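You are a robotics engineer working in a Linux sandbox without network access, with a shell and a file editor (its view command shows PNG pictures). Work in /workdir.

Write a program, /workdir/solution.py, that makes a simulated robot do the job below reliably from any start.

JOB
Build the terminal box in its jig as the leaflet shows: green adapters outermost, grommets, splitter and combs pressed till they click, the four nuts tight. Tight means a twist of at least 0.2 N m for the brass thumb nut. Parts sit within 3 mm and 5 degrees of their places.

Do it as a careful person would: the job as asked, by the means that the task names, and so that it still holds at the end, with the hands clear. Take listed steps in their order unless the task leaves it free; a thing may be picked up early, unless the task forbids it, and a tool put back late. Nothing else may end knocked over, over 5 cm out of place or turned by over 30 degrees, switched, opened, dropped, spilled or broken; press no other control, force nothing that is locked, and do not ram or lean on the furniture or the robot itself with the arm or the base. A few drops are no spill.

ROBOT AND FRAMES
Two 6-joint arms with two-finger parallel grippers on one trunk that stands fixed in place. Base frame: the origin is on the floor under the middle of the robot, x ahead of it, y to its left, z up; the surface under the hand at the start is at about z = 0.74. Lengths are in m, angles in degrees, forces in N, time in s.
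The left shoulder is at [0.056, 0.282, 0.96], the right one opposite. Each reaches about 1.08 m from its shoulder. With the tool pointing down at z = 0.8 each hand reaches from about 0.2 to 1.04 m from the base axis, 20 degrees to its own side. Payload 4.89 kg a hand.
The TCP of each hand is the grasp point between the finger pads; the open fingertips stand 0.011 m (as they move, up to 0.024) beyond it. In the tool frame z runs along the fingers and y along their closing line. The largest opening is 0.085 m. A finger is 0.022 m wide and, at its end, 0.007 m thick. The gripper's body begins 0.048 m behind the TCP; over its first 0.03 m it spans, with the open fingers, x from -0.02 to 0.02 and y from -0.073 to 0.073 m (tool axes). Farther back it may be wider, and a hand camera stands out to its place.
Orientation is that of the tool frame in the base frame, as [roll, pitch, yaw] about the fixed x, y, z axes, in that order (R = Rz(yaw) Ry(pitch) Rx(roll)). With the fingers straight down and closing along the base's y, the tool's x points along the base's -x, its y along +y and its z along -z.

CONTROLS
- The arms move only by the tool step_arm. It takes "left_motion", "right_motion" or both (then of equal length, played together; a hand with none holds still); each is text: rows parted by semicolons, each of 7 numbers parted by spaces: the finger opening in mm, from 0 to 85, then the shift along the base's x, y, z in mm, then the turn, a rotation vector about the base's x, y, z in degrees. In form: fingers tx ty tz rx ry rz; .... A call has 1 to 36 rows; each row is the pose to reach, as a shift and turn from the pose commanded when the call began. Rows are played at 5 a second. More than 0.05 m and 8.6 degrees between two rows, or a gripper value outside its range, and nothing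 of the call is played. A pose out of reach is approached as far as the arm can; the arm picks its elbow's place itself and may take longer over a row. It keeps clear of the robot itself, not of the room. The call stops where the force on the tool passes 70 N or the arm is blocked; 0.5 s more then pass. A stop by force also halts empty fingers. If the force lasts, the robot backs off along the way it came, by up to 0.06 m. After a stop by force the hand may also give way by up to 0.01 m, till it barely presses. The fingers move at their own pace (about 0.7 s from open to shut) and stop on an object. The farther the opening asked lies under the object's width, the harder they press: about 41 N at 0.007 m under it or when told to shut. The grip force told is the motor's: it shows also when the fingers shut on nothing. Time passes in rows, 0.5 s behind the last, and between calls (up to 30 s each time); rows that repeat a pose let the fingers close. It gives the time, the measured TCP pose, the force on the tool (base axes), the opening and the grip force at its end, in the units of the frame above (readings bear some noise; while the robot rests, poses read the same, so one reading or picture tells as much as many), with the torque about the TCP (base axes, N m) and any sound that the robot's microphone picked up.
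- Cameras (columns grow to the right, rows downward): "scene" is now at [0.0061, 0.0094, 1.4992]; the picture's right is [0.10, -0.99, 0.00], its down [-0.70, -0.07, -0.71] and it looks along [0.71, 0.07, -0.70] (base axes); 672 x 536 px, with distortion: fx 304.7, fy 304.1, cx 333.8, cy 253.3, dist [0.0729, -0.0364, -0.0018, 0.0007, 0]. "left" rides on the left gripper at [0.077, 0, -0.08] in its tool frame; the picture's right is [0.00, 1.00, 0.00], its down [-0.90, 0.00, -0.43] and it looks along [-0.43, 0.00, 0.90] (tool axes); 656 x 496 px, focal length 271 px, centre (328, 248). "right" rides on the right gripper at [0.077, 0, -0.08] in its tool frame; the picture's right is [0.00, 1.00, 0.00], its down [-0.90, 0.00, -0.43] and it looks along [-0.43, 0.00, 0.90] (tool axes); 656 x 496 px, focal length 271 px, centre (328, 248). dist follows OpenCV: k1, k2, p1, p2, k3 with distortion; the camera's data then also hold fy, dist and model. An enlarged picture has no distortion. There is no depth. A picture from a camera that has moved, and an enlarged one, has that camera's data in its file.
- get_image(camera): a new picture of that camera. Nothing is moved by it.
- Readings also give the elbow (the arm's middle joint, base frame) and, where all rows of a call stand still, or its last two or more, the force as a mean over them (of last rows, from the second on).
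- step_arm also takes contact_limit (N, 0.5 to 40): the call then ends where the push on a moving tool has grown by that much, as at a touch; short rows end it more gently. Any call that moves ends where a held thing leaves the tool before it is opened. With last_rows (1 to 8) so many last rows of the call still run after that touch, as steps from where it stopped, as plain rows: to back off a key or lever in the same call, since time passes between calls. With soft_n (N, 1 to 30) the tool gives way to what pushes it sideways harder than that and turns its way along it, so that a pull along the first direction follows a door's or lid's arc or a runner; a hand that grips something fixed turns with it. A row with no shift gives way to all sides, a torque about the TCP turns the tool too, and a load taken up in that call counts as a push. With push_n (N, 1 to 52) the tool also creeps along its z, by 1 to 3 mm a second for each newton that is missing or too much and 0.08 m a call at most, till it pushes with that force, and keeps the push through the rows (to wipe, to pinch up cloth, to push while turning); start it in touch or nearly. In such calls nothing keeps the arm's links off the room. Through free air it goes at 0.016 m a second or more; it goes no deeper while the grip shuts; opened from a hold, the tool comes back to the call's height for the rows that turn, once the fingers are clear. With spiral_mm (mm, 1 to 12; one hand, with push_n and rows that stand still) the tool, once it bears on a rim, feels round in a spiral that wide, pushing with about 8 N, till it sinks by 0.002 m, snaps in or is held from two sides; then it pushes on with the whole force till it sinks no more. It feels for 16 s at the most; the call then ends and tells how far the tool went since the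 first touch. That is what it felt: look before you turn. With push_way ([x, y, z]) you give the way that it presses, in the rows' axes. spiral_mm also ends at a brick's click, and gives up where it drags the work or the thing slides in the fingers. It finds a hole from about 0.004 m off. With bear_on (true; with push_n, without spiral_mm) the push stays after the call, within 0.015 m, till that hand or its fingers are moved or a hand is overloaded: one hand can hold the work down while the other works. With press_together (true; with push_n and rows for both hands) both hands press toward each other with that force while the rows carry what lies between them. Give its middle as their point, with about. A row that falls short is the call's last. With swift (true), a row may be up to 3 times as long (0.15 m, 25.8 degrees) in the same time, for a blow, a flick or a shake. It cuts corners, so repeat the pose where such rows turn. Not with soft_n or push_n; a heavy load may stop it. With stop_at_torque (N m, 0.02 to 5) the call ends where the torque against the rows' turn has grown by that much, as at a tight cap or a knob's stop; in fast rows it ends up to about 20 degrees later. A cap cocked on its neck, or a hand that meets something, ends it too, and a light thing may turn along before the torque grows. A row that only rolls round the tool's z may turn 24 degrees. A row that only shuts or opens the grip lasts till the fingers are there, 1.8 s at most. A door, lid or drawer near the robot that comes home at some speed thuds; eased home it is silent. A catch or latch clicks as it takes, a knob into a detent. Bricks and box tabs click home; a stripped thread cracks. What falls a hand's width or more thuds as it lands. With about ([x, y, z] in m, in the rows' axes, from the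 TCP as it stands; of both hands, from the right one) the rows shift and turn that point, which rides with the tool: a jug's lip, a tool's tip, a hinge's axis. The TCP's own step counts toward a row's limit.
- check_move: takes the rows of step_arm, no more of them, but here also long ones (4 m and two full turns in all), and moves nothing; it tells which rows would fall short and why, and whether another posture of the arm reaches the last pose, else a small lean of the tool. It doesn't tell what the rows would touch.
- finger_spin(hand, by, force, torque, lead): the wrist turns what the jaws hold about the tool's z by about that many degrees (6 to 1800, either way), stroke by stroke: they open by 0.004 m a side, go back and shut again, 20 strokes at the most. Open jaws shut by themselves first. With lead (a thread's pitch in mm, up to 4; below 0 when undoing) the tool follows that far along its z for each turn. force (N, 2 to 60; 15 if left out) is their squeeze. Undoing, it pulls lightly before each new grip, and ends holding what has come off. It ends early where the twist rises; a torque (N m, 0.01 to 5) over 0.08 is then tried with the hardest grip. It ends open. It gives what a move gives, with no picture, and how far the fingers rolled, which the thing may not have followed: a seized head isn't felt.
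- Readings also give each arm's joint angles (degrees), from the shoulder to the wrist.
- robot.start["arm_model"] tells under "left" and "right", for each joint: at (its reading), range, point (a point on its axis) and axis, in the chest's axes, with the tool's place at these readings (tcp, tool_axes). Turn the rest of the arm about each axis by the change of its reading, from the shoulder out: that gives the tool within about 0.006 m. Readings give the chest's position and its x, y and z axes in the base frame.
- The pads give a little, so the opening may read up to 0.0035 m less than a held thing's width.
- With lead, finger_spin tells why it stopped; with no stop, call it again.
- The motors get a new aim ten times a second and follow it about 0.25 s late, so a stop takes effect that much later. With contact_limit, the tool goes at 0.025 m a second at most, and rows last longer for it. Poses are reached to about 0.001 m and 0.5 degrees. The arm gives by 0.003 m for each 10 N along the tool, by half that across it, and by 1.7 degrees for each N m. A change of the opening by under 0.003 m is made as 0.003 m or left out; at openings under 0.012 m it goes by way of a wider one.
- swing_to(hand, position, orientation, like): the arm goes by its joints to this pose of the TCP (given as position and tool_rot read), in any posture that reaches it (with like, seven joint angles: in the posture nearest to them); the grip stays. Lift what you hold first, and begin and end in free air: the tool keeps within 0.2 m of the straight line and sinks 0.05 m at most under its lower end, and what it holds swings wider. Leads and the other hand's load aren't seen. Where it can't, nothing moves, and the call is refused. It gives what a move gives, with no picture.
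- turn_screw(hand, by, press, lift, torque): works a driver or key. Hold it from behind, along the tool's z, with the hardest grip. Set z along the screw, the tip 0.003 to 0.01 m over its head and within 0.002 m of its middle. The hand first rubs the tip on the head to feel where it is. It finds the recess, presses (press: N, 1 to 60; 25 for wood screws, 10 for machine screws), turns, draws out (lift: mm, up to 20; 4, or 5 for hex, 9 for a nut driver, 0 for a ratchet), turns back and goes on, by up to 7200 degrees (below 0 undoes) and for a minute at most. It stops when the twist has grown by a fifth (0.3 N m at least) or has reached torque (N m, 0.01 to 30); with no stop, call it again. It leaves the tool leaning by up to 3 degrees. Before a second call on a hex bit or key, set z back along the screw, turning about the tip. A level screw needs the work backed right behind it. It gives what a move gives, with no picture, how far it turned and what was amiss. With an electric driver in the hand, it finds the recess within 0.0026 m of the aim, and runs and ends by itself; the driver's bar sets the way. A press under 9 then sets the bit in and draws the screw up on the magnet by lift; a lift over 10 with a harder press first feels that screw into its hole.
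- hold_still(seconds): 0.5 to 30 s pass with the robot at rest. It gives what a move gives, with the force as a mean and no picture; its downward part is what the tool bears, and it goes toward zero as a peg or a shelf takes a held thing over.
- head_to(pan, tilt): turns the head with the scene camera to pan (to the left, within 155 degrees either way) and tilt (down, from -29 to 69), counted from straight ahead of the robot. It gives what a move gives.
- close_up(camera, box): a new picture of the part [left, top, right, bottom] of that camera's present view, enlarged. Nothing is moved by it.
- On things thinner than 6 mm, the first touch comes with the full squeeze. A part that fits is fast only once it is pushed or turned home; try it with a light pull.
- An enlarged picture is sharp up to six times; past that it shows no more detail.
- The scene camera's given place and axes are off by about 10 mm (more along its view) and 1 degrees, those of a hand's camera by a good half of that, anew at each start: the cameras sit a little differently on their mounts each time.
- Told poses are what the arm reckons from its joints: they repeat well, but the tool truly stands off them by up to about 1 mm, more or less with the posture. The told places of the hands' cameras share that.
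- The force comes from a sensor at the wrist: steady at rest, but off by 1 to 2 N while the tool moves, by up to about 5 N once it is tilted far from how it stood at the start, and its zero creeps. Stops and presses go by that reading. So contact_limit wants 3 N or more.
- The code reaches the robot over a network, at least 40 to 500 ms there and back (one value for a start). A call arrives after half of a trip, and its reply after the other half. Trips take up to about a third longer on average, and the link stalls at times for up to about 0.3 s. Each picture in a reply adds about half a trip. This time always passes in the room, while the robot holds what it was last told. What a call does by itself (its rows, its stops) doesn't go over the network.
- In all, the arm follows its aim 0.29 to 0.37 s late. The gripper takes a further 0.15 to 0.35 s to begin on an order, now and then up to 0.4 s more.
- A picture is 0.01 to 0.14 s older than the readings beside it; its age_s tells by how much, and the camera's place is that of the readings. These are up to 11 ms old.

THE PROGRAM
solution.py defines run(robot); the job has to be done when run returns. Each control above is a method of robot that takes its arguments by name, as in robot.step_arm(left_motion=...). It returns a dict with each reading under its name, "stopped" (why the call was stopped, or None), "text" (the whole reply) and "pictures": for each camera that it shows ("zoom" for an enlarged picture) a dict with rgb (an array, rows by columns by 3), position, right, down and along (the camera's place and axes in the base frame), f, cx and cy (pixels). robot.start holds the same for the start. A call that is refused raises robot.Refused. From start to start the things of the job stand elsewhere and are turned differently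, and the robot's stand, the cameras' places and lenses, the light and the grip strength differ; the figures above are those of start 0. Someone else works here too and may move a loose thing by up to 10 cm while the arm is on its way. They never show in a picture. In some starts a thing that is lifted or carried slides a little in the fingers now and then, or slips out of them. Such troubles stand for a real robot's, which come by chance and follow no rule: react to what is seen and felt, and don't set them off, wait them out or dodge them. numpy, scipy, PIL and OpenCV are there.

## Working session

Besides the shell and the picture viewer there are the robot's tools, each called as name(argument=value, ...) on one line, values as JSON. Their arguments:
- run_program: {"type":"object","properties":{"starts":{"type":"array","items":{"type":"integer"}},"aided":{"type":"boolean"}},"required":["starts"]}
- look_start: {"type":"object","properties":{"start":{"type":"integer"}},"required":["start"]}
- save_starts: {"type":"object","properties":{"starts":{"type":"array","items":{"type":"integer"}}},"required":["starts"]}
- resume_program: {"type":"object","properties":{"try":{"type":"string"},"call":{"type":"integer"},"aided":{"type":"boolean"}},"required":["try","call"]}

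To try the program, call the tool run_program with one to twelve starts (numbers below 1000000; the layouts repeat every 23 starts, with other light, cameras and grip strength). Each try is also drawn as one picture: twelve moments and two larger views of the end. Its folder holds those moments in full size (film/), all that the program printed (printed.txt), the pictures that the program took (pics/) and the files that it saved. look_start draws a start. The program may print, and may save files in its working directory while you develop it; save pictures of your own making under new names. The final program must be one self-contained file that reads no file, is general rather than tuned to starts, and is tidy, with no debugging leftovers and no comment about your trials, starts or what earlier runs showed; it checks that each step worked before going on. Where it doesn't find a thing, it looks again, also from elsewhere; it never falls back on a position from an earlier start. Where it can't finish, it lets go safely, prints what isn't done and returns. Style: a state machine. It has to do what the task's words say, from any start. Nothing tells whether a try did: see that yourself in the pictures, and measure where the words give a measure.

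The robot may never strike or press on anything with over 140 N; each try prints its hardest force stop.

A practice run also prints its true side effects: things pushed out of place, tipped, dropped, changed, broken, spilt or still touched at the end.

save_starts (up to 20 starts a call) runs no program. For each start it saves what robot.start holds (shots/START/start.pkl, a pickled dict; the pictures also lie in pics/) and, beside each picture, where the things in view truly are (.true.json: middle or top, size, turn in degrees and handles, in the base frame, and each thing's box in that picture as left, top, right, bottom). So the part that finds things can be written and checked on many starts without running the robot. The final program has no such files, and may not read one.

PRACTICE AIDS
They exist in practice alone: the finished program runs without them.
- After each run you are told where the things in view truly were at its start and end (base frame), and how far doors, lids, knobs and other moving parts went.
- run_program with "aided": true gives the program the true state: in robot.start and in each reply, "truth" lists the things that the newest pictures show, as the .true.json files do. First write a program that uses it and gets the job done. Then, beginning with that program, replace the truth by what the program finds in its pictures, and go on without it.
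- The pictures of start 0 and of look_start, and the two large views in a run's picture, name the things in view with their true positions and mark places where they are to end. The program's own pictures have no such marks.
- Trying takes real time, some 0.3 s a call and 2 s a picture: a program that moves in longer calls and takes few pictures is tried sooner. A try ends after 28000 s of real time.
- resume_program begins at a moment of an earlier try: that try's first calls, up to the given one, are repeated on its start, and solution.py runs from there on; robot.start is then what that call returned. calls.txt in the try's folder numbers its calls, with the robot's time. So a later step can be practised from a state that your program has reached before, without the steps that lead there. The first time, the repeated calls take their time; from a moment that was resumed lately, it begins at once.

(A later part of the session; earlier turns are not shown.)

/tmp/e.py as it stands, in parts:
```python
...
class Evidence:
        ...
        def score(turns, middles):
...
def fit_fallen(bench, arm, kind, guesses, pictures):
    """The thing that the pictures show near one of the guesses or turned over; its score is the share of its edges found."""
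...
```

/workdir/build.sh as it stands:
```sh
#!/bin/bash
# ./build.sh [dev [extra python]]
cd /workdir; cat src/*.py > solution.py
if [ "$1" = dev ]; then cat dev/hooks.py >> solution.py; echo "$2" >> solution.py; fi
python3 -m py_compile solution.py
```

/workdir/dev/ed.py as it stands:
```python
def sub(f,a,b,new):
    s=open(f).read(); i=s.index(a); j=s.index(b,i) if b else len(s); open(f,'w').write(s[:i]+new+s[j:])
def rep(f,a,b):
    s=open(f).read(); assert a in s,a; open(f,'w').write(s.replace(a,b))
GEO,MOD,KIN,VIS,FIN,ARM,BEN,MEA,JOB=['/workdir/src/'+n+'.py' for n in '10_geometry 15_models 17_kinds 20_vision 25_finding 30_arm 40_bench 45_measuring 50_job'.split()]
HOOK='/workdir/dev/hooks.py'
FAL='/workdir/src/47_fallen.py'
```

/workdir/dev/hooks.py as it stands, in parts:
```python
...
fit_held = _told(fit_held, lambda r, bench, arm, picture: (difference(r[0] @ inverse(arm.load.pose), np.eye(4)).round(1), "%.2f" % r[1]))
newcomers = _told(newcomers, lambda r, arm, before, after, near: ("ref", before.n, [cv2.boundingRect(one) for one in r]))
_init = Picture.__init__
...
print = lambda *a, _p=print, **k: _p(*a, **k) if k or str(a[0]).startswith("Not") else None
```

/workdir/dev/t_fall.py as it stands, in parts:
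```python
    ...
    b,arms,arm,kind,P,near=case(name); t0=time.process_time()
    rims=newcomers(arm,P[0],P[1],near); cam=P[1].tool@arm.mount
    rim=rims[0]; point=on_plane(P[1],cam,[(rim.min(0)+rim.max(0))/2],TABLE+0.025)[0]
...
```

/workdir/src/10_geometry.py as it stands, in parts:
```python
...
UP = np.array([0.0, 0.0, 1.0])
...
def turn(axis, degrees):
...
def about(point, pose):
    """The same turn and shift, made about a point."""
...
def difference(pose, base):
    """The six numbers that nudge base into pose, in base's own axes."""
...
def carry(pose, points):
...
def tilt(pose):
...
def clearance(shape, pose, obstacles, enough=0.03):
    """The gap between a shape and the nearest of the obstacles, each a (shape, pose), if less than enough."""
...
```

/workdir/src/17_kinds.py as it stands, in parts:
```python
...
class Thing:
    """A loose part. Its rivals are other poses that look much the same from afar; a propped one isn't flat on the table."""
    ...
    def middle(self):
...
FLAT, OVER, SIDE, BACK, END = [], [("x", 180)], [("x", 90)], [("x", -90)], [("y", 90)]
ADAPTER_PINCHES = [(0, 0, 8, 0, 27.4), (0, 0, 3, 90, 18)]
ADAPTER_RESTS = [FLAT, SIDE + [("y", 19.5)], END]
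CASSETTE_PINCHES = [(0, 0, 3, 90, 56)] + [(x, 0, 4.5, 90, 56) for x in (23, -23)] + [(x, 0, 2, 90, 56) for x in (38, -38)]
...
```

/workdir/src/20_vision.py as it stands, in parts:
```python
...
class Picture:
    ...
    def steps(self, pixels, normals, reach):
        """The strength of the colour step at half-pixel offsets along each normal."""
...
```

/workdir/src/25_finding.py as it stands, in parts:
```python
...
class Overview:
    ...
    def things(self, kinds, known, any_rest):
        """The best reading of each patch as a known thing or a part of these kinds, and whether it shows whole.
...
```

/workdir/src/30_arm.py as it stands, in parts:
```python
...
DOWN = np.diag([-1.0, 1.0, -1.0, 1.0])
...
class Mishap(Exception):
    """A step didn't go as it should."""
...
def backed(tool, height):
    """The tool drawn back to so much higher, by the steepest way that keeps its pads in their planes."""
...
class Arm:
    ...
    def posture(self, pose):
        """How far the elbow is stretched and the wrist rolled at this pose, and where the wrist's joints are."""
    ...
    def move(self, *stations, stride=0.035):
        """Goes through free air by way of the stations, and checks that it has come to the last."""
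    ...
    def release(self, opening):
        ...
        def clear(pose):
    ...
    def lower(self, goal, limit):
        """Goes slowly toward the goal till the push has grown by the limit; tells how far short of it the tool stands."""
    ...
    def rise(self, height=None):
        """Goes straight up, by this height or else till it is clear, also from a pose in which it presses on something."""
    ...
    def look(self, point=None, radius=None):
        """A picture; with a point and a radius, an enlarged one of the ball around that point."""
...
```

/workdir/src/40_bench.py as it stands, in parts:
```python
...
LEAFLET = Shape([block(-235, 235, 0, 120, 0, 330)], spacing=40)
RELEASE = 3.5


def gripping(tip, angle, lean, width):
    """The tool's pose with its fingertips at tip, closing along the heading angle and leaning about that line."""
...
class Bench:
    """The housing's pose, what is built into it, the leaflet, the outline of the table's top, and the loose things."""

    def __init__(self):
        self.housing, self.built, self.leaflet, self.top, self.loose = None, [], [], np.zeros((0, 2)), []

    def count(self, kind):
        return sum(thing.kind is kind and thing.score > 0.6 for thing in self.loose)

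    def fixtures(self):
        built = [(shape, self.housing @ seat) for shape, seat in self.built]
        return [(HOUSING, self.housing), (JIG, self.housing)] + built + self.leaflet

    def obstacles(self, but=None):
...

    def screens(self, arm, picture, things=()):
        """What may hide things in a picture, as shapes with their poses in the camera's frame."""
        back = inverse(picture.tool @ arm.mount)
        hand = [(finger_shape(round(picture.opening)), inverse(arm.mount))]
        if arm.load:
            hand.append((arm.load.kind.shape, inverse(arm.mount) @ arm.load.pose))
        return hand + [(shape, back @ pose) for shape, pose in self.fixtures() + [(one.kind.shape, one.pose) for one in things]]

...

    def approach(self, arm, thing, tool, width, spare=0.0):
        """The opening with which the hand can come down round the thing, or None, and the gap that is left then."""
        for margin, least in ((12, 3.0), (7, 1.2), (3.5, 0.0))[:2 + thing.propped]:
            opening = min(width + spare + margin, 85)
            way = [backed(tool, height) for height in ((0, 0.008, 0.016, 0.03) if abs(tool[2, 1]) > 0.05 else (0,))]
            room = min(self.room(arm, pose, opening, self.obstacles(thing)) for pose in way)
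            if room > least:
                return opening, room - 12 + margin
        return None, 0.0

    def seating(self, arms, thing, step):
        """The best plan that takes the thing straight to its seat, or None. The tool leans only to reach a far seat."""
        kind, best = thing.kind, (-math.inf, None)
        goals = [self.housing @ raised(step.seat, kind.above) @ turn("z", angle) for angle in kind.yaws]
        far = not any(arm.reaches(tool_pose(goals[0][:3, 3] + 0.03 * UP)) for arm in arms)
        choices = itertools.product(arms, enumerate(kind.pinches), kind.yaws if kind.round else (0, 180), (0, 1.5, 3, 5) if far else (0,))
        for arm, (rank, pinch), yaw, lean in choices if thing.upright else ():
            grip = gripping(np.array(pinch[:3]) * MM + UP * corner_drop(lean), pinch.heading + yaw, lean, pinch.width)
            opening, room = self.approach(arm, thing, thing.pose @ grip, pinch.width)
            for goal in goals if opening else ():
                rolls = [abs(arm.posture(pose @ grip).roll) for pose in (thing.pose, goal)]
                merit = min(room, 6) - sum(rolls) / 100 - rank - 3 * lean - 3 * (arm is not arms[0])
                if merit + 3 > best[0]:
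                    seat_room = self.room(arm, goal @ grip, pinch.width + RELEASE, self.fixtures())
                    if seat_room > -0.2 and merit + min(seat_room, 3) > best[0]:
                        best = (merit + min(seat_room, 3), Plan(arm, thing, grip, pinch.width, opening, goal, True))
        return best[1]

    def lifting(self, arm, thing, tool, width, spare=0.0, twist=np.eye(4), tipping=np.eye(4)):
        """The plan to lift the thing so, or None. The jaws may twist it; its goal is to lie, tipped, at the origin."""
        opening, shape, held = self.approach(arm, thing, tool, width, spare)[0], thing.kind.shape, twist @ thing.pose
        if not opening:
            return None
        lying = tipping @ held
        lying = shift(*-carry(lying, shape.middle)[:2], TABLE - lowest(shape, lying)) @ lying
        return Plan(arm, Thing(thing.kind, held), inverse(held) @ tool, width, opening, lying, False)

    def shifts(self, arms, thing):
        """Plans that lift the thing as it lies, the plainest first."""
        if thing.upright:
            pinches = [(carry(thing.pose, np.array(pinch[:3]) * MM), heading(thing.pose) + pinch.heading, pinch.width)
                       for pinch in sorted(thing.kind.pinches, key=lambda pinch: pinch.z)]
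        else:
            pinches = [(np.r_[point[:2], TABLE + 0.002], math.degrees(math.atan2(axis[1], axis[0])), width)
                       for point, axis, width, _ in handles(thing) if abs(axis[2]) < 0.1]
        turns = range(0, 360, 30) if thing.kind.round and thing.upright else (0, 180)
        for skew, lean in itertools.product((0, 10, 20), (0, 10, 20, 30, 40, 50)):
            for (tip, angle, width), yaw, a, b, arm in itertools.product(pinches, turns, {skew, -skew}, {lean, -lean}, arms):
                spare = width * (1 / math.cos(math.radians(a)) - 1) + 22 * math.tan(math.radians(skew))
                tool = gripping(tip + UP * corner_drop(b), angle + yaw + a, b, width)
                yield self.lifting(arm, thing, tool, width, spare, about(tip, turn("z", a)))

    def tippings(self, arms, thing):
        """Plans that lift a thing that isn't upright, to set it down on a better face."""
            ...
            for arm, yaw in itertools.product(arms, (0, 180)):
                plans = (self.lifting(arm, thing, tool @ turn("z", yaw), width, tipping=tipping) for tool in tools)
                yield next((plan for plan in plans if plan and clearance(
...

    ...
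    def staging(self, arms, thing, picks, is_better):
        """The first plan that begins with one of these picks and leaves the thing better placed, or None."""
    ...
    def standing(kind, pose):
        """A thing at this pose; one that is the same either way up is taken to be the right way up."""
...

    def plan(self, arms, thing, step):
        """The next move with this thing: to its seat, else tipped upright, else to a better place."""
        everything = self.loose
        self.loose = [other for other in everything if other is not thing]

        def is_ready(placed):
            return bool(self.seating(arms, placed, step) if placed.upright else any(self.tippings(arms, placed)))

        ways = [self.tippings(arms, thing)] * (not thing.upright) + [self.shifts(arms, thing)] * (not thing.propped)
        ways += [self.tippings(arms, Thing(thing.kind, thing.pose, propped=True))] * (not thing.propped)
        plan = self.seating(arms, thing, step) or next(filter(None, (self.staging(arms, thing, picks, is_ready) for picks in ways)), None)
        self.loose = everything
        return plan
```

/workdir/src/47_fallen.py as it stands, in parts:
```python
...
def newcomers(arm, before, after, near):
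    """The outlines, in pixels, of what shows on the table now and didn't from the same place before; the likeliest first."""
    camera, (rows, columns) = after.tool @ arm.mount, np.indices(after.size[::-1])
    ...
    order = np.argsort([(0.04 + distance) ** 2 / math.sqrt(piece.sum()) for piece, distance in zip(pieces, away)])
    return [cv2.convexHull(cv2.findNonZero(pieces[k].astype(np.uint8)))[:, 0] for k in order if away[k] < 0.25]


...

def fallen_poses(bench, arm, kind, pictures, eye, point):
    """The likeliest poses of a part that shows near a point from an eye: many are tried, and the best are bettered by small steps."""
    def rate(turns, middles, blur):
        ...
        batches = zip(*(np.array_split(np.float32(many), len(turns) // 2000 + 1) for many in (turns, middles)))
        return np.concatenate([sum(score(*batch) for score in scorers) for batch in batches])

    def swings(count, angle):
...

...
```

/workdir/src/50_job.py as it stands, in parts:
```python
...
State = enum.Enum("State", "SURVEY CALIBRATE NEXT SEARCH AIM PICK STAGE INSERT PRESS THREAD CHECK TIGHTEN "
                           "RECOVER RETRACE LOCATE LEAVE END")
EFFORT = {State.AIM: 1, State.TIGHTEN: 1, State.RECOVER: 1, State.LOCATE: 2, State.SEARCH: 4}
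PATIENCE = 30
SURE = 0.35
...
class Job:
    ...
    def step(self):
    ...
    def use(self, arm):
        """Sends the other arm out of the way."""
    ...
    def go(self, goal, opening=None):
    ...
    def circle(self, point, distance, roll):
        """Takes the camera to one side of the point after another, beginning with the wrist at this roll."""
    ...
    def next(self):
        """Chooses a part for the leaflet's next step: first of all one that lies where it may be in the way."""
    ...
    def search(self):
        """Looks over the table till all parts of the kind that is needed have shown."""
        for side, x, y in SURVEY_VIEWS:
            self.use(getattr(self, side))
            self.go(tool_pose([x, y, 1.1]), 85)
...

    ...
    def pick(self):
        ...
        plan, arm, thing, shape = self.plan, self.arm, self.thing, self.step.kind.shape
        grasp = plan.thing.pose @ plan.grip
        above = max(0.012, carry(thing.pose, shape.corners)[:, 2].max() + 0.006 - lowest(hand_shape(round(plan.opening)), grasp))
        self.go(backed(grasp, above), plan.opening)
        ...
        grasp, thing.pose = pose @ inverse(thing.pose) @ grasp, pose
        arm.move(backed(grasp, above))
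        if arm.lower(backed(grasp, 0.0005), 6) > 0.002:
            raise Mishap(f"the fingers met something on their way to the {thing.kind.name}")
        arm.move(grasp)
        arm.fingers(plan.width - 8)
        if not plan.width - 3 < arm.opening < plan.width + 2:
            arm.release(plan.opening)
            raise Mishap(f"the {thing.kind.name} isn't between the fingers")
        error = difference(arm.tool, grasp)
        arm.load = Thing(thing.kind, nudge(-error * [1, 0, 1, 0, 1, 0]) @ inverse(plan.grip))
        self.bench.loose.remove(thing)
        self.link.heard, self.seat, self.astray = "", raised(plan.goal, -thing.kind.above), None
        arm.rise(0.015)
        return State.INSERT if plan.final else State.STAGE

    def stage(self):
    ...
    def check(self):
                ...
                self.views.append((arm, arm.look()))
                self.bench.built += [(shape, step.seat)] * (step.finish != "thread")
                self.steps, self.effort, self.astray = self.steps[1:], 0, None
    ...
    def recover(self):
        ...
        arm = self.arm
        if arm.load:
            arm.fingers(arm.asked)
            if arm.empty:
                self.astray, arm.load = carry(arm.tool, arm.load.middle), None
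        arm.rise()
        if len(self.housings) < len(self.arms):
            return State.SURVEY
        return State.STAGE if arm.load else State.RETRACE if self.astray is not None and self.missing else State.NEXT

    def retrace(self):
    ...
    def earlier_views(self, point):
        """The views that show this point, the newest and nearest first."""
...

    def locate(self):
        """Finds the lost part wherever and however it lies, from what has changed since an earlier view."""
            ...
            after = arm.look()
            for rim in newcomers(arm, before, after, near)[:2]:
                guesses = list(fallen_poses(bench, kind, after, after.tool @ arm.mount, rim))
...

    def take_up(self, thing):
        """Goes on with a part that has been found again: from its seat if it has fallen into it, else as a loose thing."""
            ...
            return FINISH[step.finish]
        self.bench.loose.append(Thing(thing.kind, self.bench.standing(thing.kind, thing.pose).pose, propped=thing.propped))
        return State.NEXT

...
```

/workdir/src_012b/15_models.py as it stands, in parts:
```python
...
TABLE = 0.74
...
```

View /workdir/v/a.png

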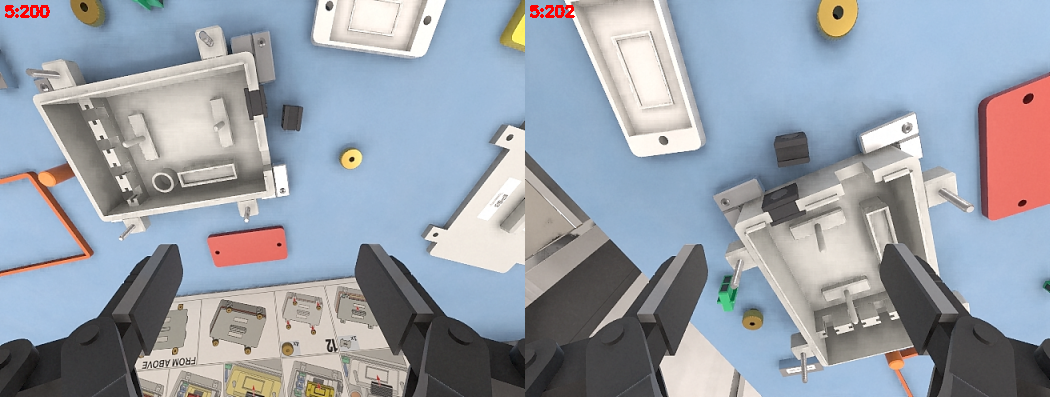

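```bash
cd /workdir && export OMP_NUM_THREADS=1 OPENBLAS_NUM_THREADS=1 && python3 - <<'E'
exec(open('dev/ed.py').read())
rep(KIN,'[FLAT, SIDE + [("y", 19.5)], END]','[FLAT, [("y", 19.5)] + SIDE, END]')
# newcomers -> points
rep(FAL,'''    """The outlines, in pixels, of what shows on the table now and didn't from the same place before; the likeliest first."""''',
 '''    """The places of what shows on the table now and didn't from the same viewpoint before; the likeliest first."""''')
rep(FAL,'''    return [cv2.convexHull(cv2.findNonZero(pieces[k].astype(np.uint8)))[:, 0] for k in order if away[k] < 0.25]''',
 '''    return [np.average(points[pieces[k]], 0, change[pieces[k]]) for k in order if away[k] < 0.25]''')
rep(FAL,'''def fallen_poses(bench, arm, kind, pictures, eye, point):
    """The likeliest poses of a part that shows near a point from an eye: many are tried, and the best are bettered by small steps."""''',
'''def fallen_poses(bench, arm, kind, pictures, eye, point):
    """The likeliest poses of an unknown part that shows near a point from an eye: many are tried, and the best are bettered."""''')
rep(FAL,'''        return np.concatenate([sum(score(*batch) for score in scorers) for batch in batches])
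''','''        known = sum(np.linalg.norm(middles - middle, axis=1) < 0.006 for middle in bench.middles(kind.shape))
        return np.concatenate([sum(score(*batch) for score in scorers) for batch in batches]) - 1e6 * known
''')
rep(BEN,'''    def screens(self''','''    def middles(self, shape):
        return [carry(pose, shape.middle) for other, pose in self.obstacles() if other is shape]

    def screens(self''')
sub(JOB,'            for rim in newcomers','    def take_up','''            for point in newcomers(arm, before, after, near)[:2]:
                sides = self.circle(point, 0.17 + 0.6 * kind.shape.radius, arm.posture(arm.tool).roll)
                pictures = [arm.look(point, 1.2 * kind.shape.radius + 0.02) for _ in sides]
                guesses = list(fallen_poses(bench, arm, kind, pictures, (after.tool @ arm.mount)[:3, 3], point))
                thing = fit_fallen(bench, arm, kind, guesses, pictures)
                if thing.score > 0.52:
                    return self.take_up(thing)
        return State.SEARCH

''')
rep(JOB,'''        self.bench.loose.append(Thing(thing.kind, self.bench.standing(thing.kind, thing.pose).pose, propped=thing.propped))
''','''        self.bench.add(Thing(thing.kind, self.bench.standing(thing.kind, thing.pose).pose, propped=thing.propped))
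''')
rep(BEN,'''    def fixtures(self):''','''    def add(self, thing):
        """Lists a thing that has been measured, in place of those that can't be where they were thought to be."""
        solid = [(thing.kind.shape, thing.pose)]
        self.loose = [other for other in self.loose if clearance(other.kind.shape, other.pose, solid) > -0.003] + [thing]

    def fixtures(self):''')
rep(JOB,'self.bench.built += [(shape, step.seat)] * (step.finish != "thread")','self.bench.built.append((shape, step.seat))')
rep(HOOK,'[cv2.boundingRect(one) for one in r]','[tuple(int(v) for v in (one - near)[:2] * 1000) for one in r]')
# blocked grips, way down, comfortable plans first
rep(BEN,'''    """The housing's pose, what is built into it, the leaflet, the outline of the table's top, and the loose things."""
''','''    """The housing's pose, what is built into it, the leaflet, the outline of the table's top, and the loose things.

    blocked are poses of the tool that it was stopped short of; fits is how many of the FITS a grip may choose from.
    """
''')
rep(BEN,'''np.zeros((0, 2)), []
''','''np.zeros((0, 2)), []
        self.blocked, self.fits = [], 2
''')
rep(BEN,'''RELEASE = 3.5
''','''RELEASE = 3.5
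# By how much the jaws open wider than the thing, and the gap that must be left round the hand (mm).
FITS = ((12, 3.0), (7, 2.5), (7, 1.2), (3.5, 0.0))
''')
sub(BEN,'        for margin, least in ((12','    def seating','''        obstacles = self.obstacles(thing)
        if any(np.abs(difference(tool, other)).max() < 12 for other in self.blocked):
            return None, 0.0
        way = [backed(tool, height) for height in ((0, 0.006, 0.012, 0.02, 0.03) if tilt(tool @ DOWN) > 6 else (0,))]
        for margin, least in FITS[:self.fits]:
            opening = min(width + spare + margin, 85)
            room = self.room(arm, tool, opening, obstacles)
            if room > least and all(self.room(arm, pose, opening, obstacles) > least for pose in way[1:]):
                return opening, room - 12 + margin
        return None, 0.0

''')
sub(BEN,'        ways = [self.tippings(arms, thing)]',None,'''        def plans():
            for self.fits in (3, 4):
                yield self.seating(arms, thing, step)
                for self.fits in (2, 3) if self.fits == 3 else (4,):
                    if not thing.upright:
                        yield self.staging(arms, thing, self.tippings(arms, thing), is_ready)
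                    if not thing.propped:
                        yield self.staging(arms, thing, self.shifts(arms, thing), is_ready)
            yield self.staging(arms, thing, self.tippings(arms, Thing(thing.kind, thing.pose, propped=True)), is_ready)

        plan = next(filter(None, plans()), None)
        self.loose = everything
        return plan
''')
E
cat dev/t_salv.py dev/t_plan.py
```

```text
exec(open('/workdir/dev/t_fall.py').read().split("if __name__")[0])
exec(open('/workdir/dev/t_plan.py').read().split("arms=[Arm")[1].split("\n",1)[1].split("if __name__")[0])
def setup(name):
    b,arms,arm,kind,P,near=case(name); pose,score,propped=pickle.load(open(f'/workdir/cases/{name}.res','rb'))
    t=Thing(kind,b.standing(kind,pose).pose,propped=propped); b.loose=[o for o in b.loose if o.score>0.6 and clearance(kind.shape,pose,[(o.kind.shape,o.pose)])>-0.002]+[t]
    st=min((s for s in STEPS if s.kind is kind and not any(a is kind.shape and np.allclose(c,s.seat) for a,c in b.built)),key=lambda s:np.linalg.norm(carry(b.housing@s.seat,kind.shape.middle)-t.middle))
    return b,arms,t,st,score
if __name__=='__main__':
  for name in sys.argv[1:]:
    b,arms,t,st,score=setup(name); kind=t.kind
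    if score<0.6: continue
    seat=b.housing@st.seat; off=(t.middle-carry(seat,kind.shape.middle))*1000
    if kind.apart(t.pose,seat)<5 and np.hypot(*off[:2])<2.5 and off[2]<3.5: print(name[4:],kind.name[:5],'seated %.1f'%off[2],end=' | '); continue
    t0=time.process_time(); w=chain(b,t,st)
    print(name[4:],kind.name[:5],w,'%.0fs'%(time.process_time()-t0),(carry(inverse(b.housing),t.middle)*1000).round(),round(tilt(t.pose))) if w=='NONE' else print(name[4:],kind.name[:5],w,'%.0fs'%(time.process_time()-t0),end=' | ',flush=True)
# t_plan.py STARTS : plans all steps from the benches seen in run 012
exec(open('/workdir/dev/common.py').read())
import time
def bench_of(run,k=0):
    D=pickle.load(open(f'/workdir/runs/{run}/log.pkl','rb')); n=[n for n in D['notes'] if n['who']=='state' and n['name']=='next'][k]
    b=Bench(); b.housing=n['housing']; b.top=n['top']; b.loose=[Thing(KINDS[a],p,sc) for a,p,sc in n['loose'] if sc>0.55]
    b.leaflet=[(LEAFLET,b.housing@shift(0,0.245))]
    return b
arms=[Arm(None,h) for h in('left','right')]
def chain(b,t,st,n=5):
    w=''
    for k in range(n):
        pl=b.plan(arms,t,st)
        if t in b.loose: b.loose.remove(t)
        if not pl: return w+'NONE'
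        if pl.final: return w+pl.arm.side[0].upper()
        w+=pl.arm.side[0]+'%d>%d/%d,'%(tilt(pl.thing.pose@pl.grip@DOWN),tilt(pl.goal@pl.grip@DOWN),np.linalg.norm(carry(pl.goal,st.kind.shape.middle)-t.middle)*100)
        t=b.standing(st.kind,pl.goal); b.loose.append(t)
    return w+'LOOP'
if __name__=='__main__':
  for s in sys.argv[1:]:
    b=bench_of('012_start'+s); o=[]; worst=0
    for st in STEPS:
        th=sorted([t for t in b.loose if t.kind is st.kind],key=lambda t:(not t.upright,t.score<0.6)); t0=time.process_time()
        w=st.kind.name[:3]+':'+(chain(b,th[0],st) if th else '-')
        worst=max(worst,time.process_time()-t0)
        b.built.append((st.kind.shape,st.seat))
        if not w.endswith((':L',':-')): o.append(w)
    print(s,'%.1fs'%worst,' '.join(o),flush=True)
```

```bash
cd /workdir && export OMP_NUM_THREADS=1 OPENBLAS_NUM_THREADS=1 && python3 - <<'E'
exec(open('dev/ed.py').read())
rep(BEN,'''    blocked are poses of the tool that it was stopped short of; fits is how many of the FITS a grip may choose from.
''','''    blocked are poses of the tool with which a grip has failed.
''')
rep(BEN,'''        self.housing, self.built, self.leaflet, self.top, self.loose = None, [], [], np.zeros((0, 2)), []
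        self.blocked, self.fits = [], 2
''','''        self.housing, self.top = None, np.zeros((0, 2))
        self.built, self.leaflet, self.loose, self.blocked = [], [], [], []
''')
rep(BEN,'''# By how much the jaws open wider than the thing, and the gap that must be left round the hand (mm).
FITS = ((12, 3.0), (7, 2.5), (7, 1.2), (3.5, 0.0))
''','''# Ways to fit the hand round a thing: by how much the jaws open wider than it, and the gap that must be left (mm).
ROOMY, CLOSE, TIGHT = ((12, 3.0), (7, 2.5)), ((12, 3.0), (7, 1.2)), ((7, 1.2), (3.5, 0.0))
''')
rep(BEN,'def approach(self, arm, thing, tool, width, spare=0.0):','def approach(self, arm, thing, tool, width, fits):')
rep(BEN,'''in FITS[:self.fits]:
            opening = min(width + spare + margin, 85)''','''in fits:
            opening = min(width + margin, 85)''')
rep(BEN,'def seating(self, arms, thing, step):','def seating(self, arms, thing, step, fits=CLOSE):')
rep(BEN,'thing.pose @ grip, pinch.width)','thing.pose @ grip, pinch.width, fits)')
rep(BEN,'def lifting(self, arm, thing, tool, width, spare=0.0,','def lifting(self, arm, thing, tool, width, fits, spare=0.0,')
rep(BEN,'self.approach(arm, thing, tool, width, spare)[0]','self.approach(arm, thing, tool, width + spare, fits)[0]')
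rep(BEN,'def shifts(self, arms, thing):','def shifts(self, arms, thing, fits):')
rep(BEN,'tool, width, spare, about(','tool, width, fits, spare, about(')
rep(BEN,'def tippings(self, arms, thing):','def tippings(self, arms, thing, fits):')
rep(BEN,'turn("z", yaw), width, tipping=tipping)','turn("z", yaw), width, fits, tipping=tipping)')
sub(BEN,'    def plan(self, arms',None,'''    def plan(self, arms, thing, step):
        """The next move with this thing: to its seat, else tipped upright, else to a better place; tight grips come last."""
        def is_ready(placed):
            return bool(self.seating(arms, placed, step) if placed.upright else any(self.tippings(arms, placed, ROOMY)))

        def plans():
            yield self.seating(arms, thing, step)
            for fits in (ROOMY, CLOSE, TIGHT):
                if not thing.upright:
                    yield self.staging(arms, thing, self.tippings(arms, thing, fits), is_ready)
                if not thing.propped:
                    yield self.staging(arms, thing, self.shifts(arms, thing, fits), is_ready)
            yield self.staging(arms, thing, self.tippings(arms, Thing(thing.kind, thing.pose, propped=True), TIGHT), is_ready)

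        everything, self.loose = self.loose, [other for other in self.loose if other is not thing]
        plan = next(filter(None, plans()), None)
        self.loose = everything
        return plan
''')
rep(JOB,'''        arm.move(backed(grasp, above))
        if arm.lower(''','''        arm.move(backed(grasp, above))
        self.bench.blocked.append(grasp)
        if arm.lower(''')
rep(JOB,'''        if not plan.width - 3 < arm.opening < plan.width + 2:
            arm.release(plan.opening)
            raise Mishap(f"the {thing.kind.name} isn't between the fingers")
''','''        if not -3 < arm.opening - plan.width < (2 if plan.final else (plan.opening - plan.width) / 2):
            arm.release(plan.opening)
            raise Mishap(f"the {thing.kind.name} isn't between the fingers")
''')
rep(JOB,'''        arm.rise(0.015)
        return State.INSERT''','''        arm.rise(0.015)
        self.bench.blocked.clear()
        return State.INSERT''')
rep(JOB,'''that is needed have shown."""
''','''that is needed have shown."""
        self.bench.blocked.clear()
''')
E
cat > /tmp/x.sh <<'E'
cd /workdir; timeout 550 python3 dev/t_plan.py "$@"
E
(bash /tmp/x.sh 2 3 4 5 6 7 &  bash /tmp/x.sh 8 9 10 11 12 13; wait)
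```

```text
2 0.3s gro:l45>45/0,L blu:R spl:l45>45/0,L lid:l19>19/27,L gas:R
8 0.5s gro:l45>44/0,L gro:l44>45/5,L blu:r0>0/23,L gre:l9>9/18,L spl:l45>45/0,L lid:l20>20/19,L gas:r29>29/24,L nut:l20>20/12,L
3 0.6s gro:l44>45/2,L gro:l0>0/9,l45>45/5,L gre:l29>29/20,L spl:l0>0/0,r45>45/0,L lid:l29>29/23,L
9 0.2s gro:l0>0/5,l45>45/2,L gro:l45>45/0,L gre:R blu:l10>10/7,L spl:l44>45/0,L lid:l9>9/17,L gas:R
10 0.2s gro:l45>45/0,L gro:l0>0/11,l45>45/0,L gre:r0>0/9,L spl:l44>45/0,L lid:l20>20/22,L gas:R
4 1.2s gro:l0>0/0,l45>45/0,L gro:r45>45/0,L gre:R gre:R spl:r20>20/18,r45>45/0,L lid:l39>39/12,L gas:R
11 0.2s gro:l45>45/2,L gro:l45>45/3,L gre:r0>0/17,L gre:r0>0/12,L spl:l45>45/0,L lid:l29>29/24,L gas:r0>0/12,L
12 0.2s gro:l45>45/2,L gro:l44>45/2,L spl:r44>45/23,L lid:l9>9/21,L
5 0.6s gro:l45>45/0,L gro:l45>45/2,L gre:r29>29/25,L blu:R spl:l0>0/0,r45>45/0,L lid:l10>10/12,L gas:R
13 0.2s gro:l44>45/0,L gro:l44>45/7,L gre:R spl:r45>45/12,L gas:R cov:l10>10/7,L
6 1.9s gro:l45>45/0,L gro:l0>0/0,l45>45/0,L blu:R blu:r30>30/21,L spl:r45>45/0,L lid:l19>19/28,L gas:R nut:r0>0/9,L
7 0.2s gro:l45>44/2,L gro:l44>45/0,L blu:r0>0/10,L gre:l19>19/12,L gas:R cov:l10>10/4,L
```

```bash
cd /workdir && cat > dev/supstats.py <<'E'
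import sys,glob,re,collections
A=collections.defaultdict(list); P=collections.defaultdict(list)
for r in sys.argv[1:]:
  for d in sorted(glob.glob(f'/workdir/runs/{r}_start*')):
    kind='';a=None;p=None
    for l in open(d+'/trace.txt'):
        w=l.split()[1:]
        if not w: continue
        if w[0]=='AIM': kind=w[1] if w[2] in('left','right') else w[1][0]+w[2][:3]; a=p=None
        if w[0]=='sup': a=int(re.search(r'\((\d+)\)',w[1]).group(1))
        if w[0]=='fit_loose': p=int(100*float(l[l.rindex('[')+1:l.rindex(']')].split()[-1]))
        if w[0] in('INSERT','STAGE') and a and p: A[kind].append(a); P[kind].append(p); a=p=None
for k in A: print(k,len(A[k]),'aim',sorted(A[k])[:7],sorted(A[k])[len(A[k])//2],'pick',sorted(P[k])[:7],sorted(P[k])[len(P[k])//2])
E
python3 dev/supstats.py 011 012
```

```text
grommet 64 aim [54, 60, 62, 63, 63, 65, 66] 77 pick [35, 45, 45, 47, 51, 53, 57] 79
gada 34 aim [59, 60, 63, 63, 64, 64, 65] 72 pick [73, 74, 74, 74, 76, 76, 77] 81
bada 28 aim [49, 51, 57, 60, 61, 63, 63] 69 pick [62, 69, 74, 74, 75, 75, 77] 81
capsule 11 aim [72, 74, 77, 78, 78, 78, 79] 78 pick [69, 73, 75, 77, 78, 79, 80] 79
splitter 21 aim [49, 60, 62, 62, 63, 64, 65] 67 pick [49, 65, 68, 72, 72, 72, 73] 75
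wcas 9 aim [76, 82, 83, 84, 85, 89, 89] 85 pick [67, 74, 75, 77, 83, 87, 87] 83
comb 18 aim [69, 80, 84, 85, 85, 86, 86] 89 pick [80, 82, 83, 84, 84, 85, 86] 86
ycas 10 aim [73, 81, 81, 87, 88, 88, 92] 88 pick [73, 78, 80, 81, 83, 85, 88] 85
lid 13 aim [74, 85, 86, 87, 88, 90, 91] 91 pick [63, 71, 72, 73, 78, 82, 83] 83
gasket 7 aim [62, 65, 67, 69, 70, 78, 79] 69 pick [60, 62, 65, 66, 67, 70, 71] 66
cover 6 aim [75, 79, 86, 86, 87, 87] 86 pick [67, 70, 70, 75, 80, 80] 75
nut 4 aim [70, 71, 74, 79] 74 pick [74, 79, 79, 82] 79
```

```bash
cd /workdir && export OMP_NUM_THREADS=1 OPENBLAS_NUM_THREADS=1 && python3 - <<'E'
exec(open('dev/ed.py').read())
rep(JOB,'''        grasp = plan.thing.pose @ plan.grip
        above =''','''        self.bench.loose.remove(thing)
        grasp, self.astray = plan.thing.pose @ plan.grip, thing.middle
        above =''')
rep(JOB,'''        self.bench.loose.remove(thing)
        self.link.heard''','''        self.link.heard''')
rep(JOB,'PATIENCE = 30','PATIENCE = 45')
rep(JOB,'''        return State.STAGE if arm.load else State.RETRACE if self.astray is not None and self.missing else State.NEXT
''','''        if arm.load:
            return State.STAGE
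        if self.astray is None or not self.missing:
            return State.NEXT
        return State.RETRACE if self.effort % 12 < 6 else State.LOCATE
''')
sub(JOB,'    def locate(self)','    def take_up','''    def suspects(self):
        """Where the lost part may be, and from where that was seen: at what is new since an earlier view, or where it was last."""
        near = np.r_[self.astray[:2], TABLE + 0.025]
        for number, (arm, before) in enumerate(self.earlier_views(near)[:2]):
            self.use(arm)
            self.go(before.tool, 85)
            after = arm.look()
            for point in newcomers(arm, before, after, near)[:2]:
                yield point, (after.tool @ arm.mount)[:3, 3]
            if not number:
                yield near, near + UP

    def locate(self):
        """Finds the lost part wherever and however it lies."""
        bench, kind = self.bench, self.step.kind
        for point, eye in self.suspects():
            bench.loose = [one for one in bench.loose if one.score > 0.75 or math.dist(one.middle[:2], point[:2]) > 0.03]
            sides = self.circle(point, 0.17 + 0.6 * kind.shape.radius, self.arm.posture(self.arm.tool).roll)
            pictures = [self.arm.look(point, 1.2 * kind.shape.radius + 0.02) for _ in sides]
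            thing = fit_fallen(bench, self.arm, kind, list(fallen_poses(bench, self.arm, kind, pictures, eye, point)), pictures)
            if thing.score > 0.52:
                return self.take_up(thing)
        return State.SEARCH

''')
E
sed -i 's/rims=newcomers(arm,P\[0\],P\[1\],near); cam=P\[1\].tool@arm.mount/point=newcomers(arm,P[0],P[1],near)[0]; cam=P[1].tool@arm.mount/; /^    rim=rims/d; s/cv2.polylines.*u,v=np.clip(rim.mean(0)/u,v=np.clip(P[1].pixels(carry(inverse(cam),point))/' dev/t_fall.py
ls cases/*.pkl | sed 's/cases\///; s/.pkl//' | xargs -n 20 -P2 timeout 560 python3 dev/t_fall.py
```

```text
0_126 yello 0.82 gap-0 3+1s | 16_345 green 0.72 gap-0 3+2s | 0_442 gaske 0.81 gap1 3+1s | 16_673 split 0.64 gap-7 3+1s | 0_544 cover 0.82 gap1 4+2s | 17_187 comb 0.44 gap9 4+2s | 0_65 comb 0.83 gap1 4+1s | 17_252 yello 0.73 gap0 4+1s | 0_90 comb 0.87 gap-1 3+1s | 17_46 white 0.81 gap-0 3+2s | 11_164 yello 0.75 gap-0 4+2s | 17_554 lid 0.78 gap1 4+1s | 11_66 comb 0.66F gap-4 4+1s | 17_672 cover 0.79 gap1 4+2s | 13_208 blue  0.76 gap0 4+2s | 1_199 gromm 0.74 gap0 4+2s | 13_307 blue  0.79 gap0 4+1s | 1_280 green 0.67 gap-0 3+2s | 14_157 comb 0.69 gap-2 3+1s | 1_415 blue  0.64 gap0 3+2s | 14_303 lid 0.79 gap1 4+1s | 1_507 blue  0.68 gap-0 4+2s | 14_394 cover 0.73 gap1 4+1s | 1_60 gromm 0.72 gap1 4+2s | 14_43 white 0.87 gap-5 4+2s | 1_639 green 0.64 gap0 3+1s | 1_779 capsu 0.70 gap-0 3+1s | 15_171 gromm 0.78 gap-0 4+2s | 2_150 gromm 0.86 gap0 3+1s | 15_279 green 0.43 gap-4 3+1s | 2_252 blue  0.77 gap-0 3+1s | 15_422 blue  0.78 gap1 3+1s | 15_666 capsu 0.80 gap1 3+1s | 2_297 blue  0.73F gap-3 3+1s | 15_73 gromm 0.75 gap0 3+1s | 2_459 green 0.75 gap-0 3+1s | 15_785 split 0.33 gap-6 3+1s | 2_603 capsu 0.82 gap-0 3+1s | 16_186 green 0.70 gap-0 3+1s | 3_118 comb 0.68 gap4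 3+1s | 3_209 yello 0.87 gap-1 3+1s | 3_371 comb 0.39 gap-4 3+1s | 3_54 white 0.83 gap-0 3+2s | 5_436 split 0.52 gap-4 4+1s | 7_358 gaske 0.73 gap-1 4+2s | 7_90 yello 0.84 gap-0 4+2s | 
```

```bash
cd /workdir && ./build.sh dev && cp -r src src_014
```

```text
(no output)
```

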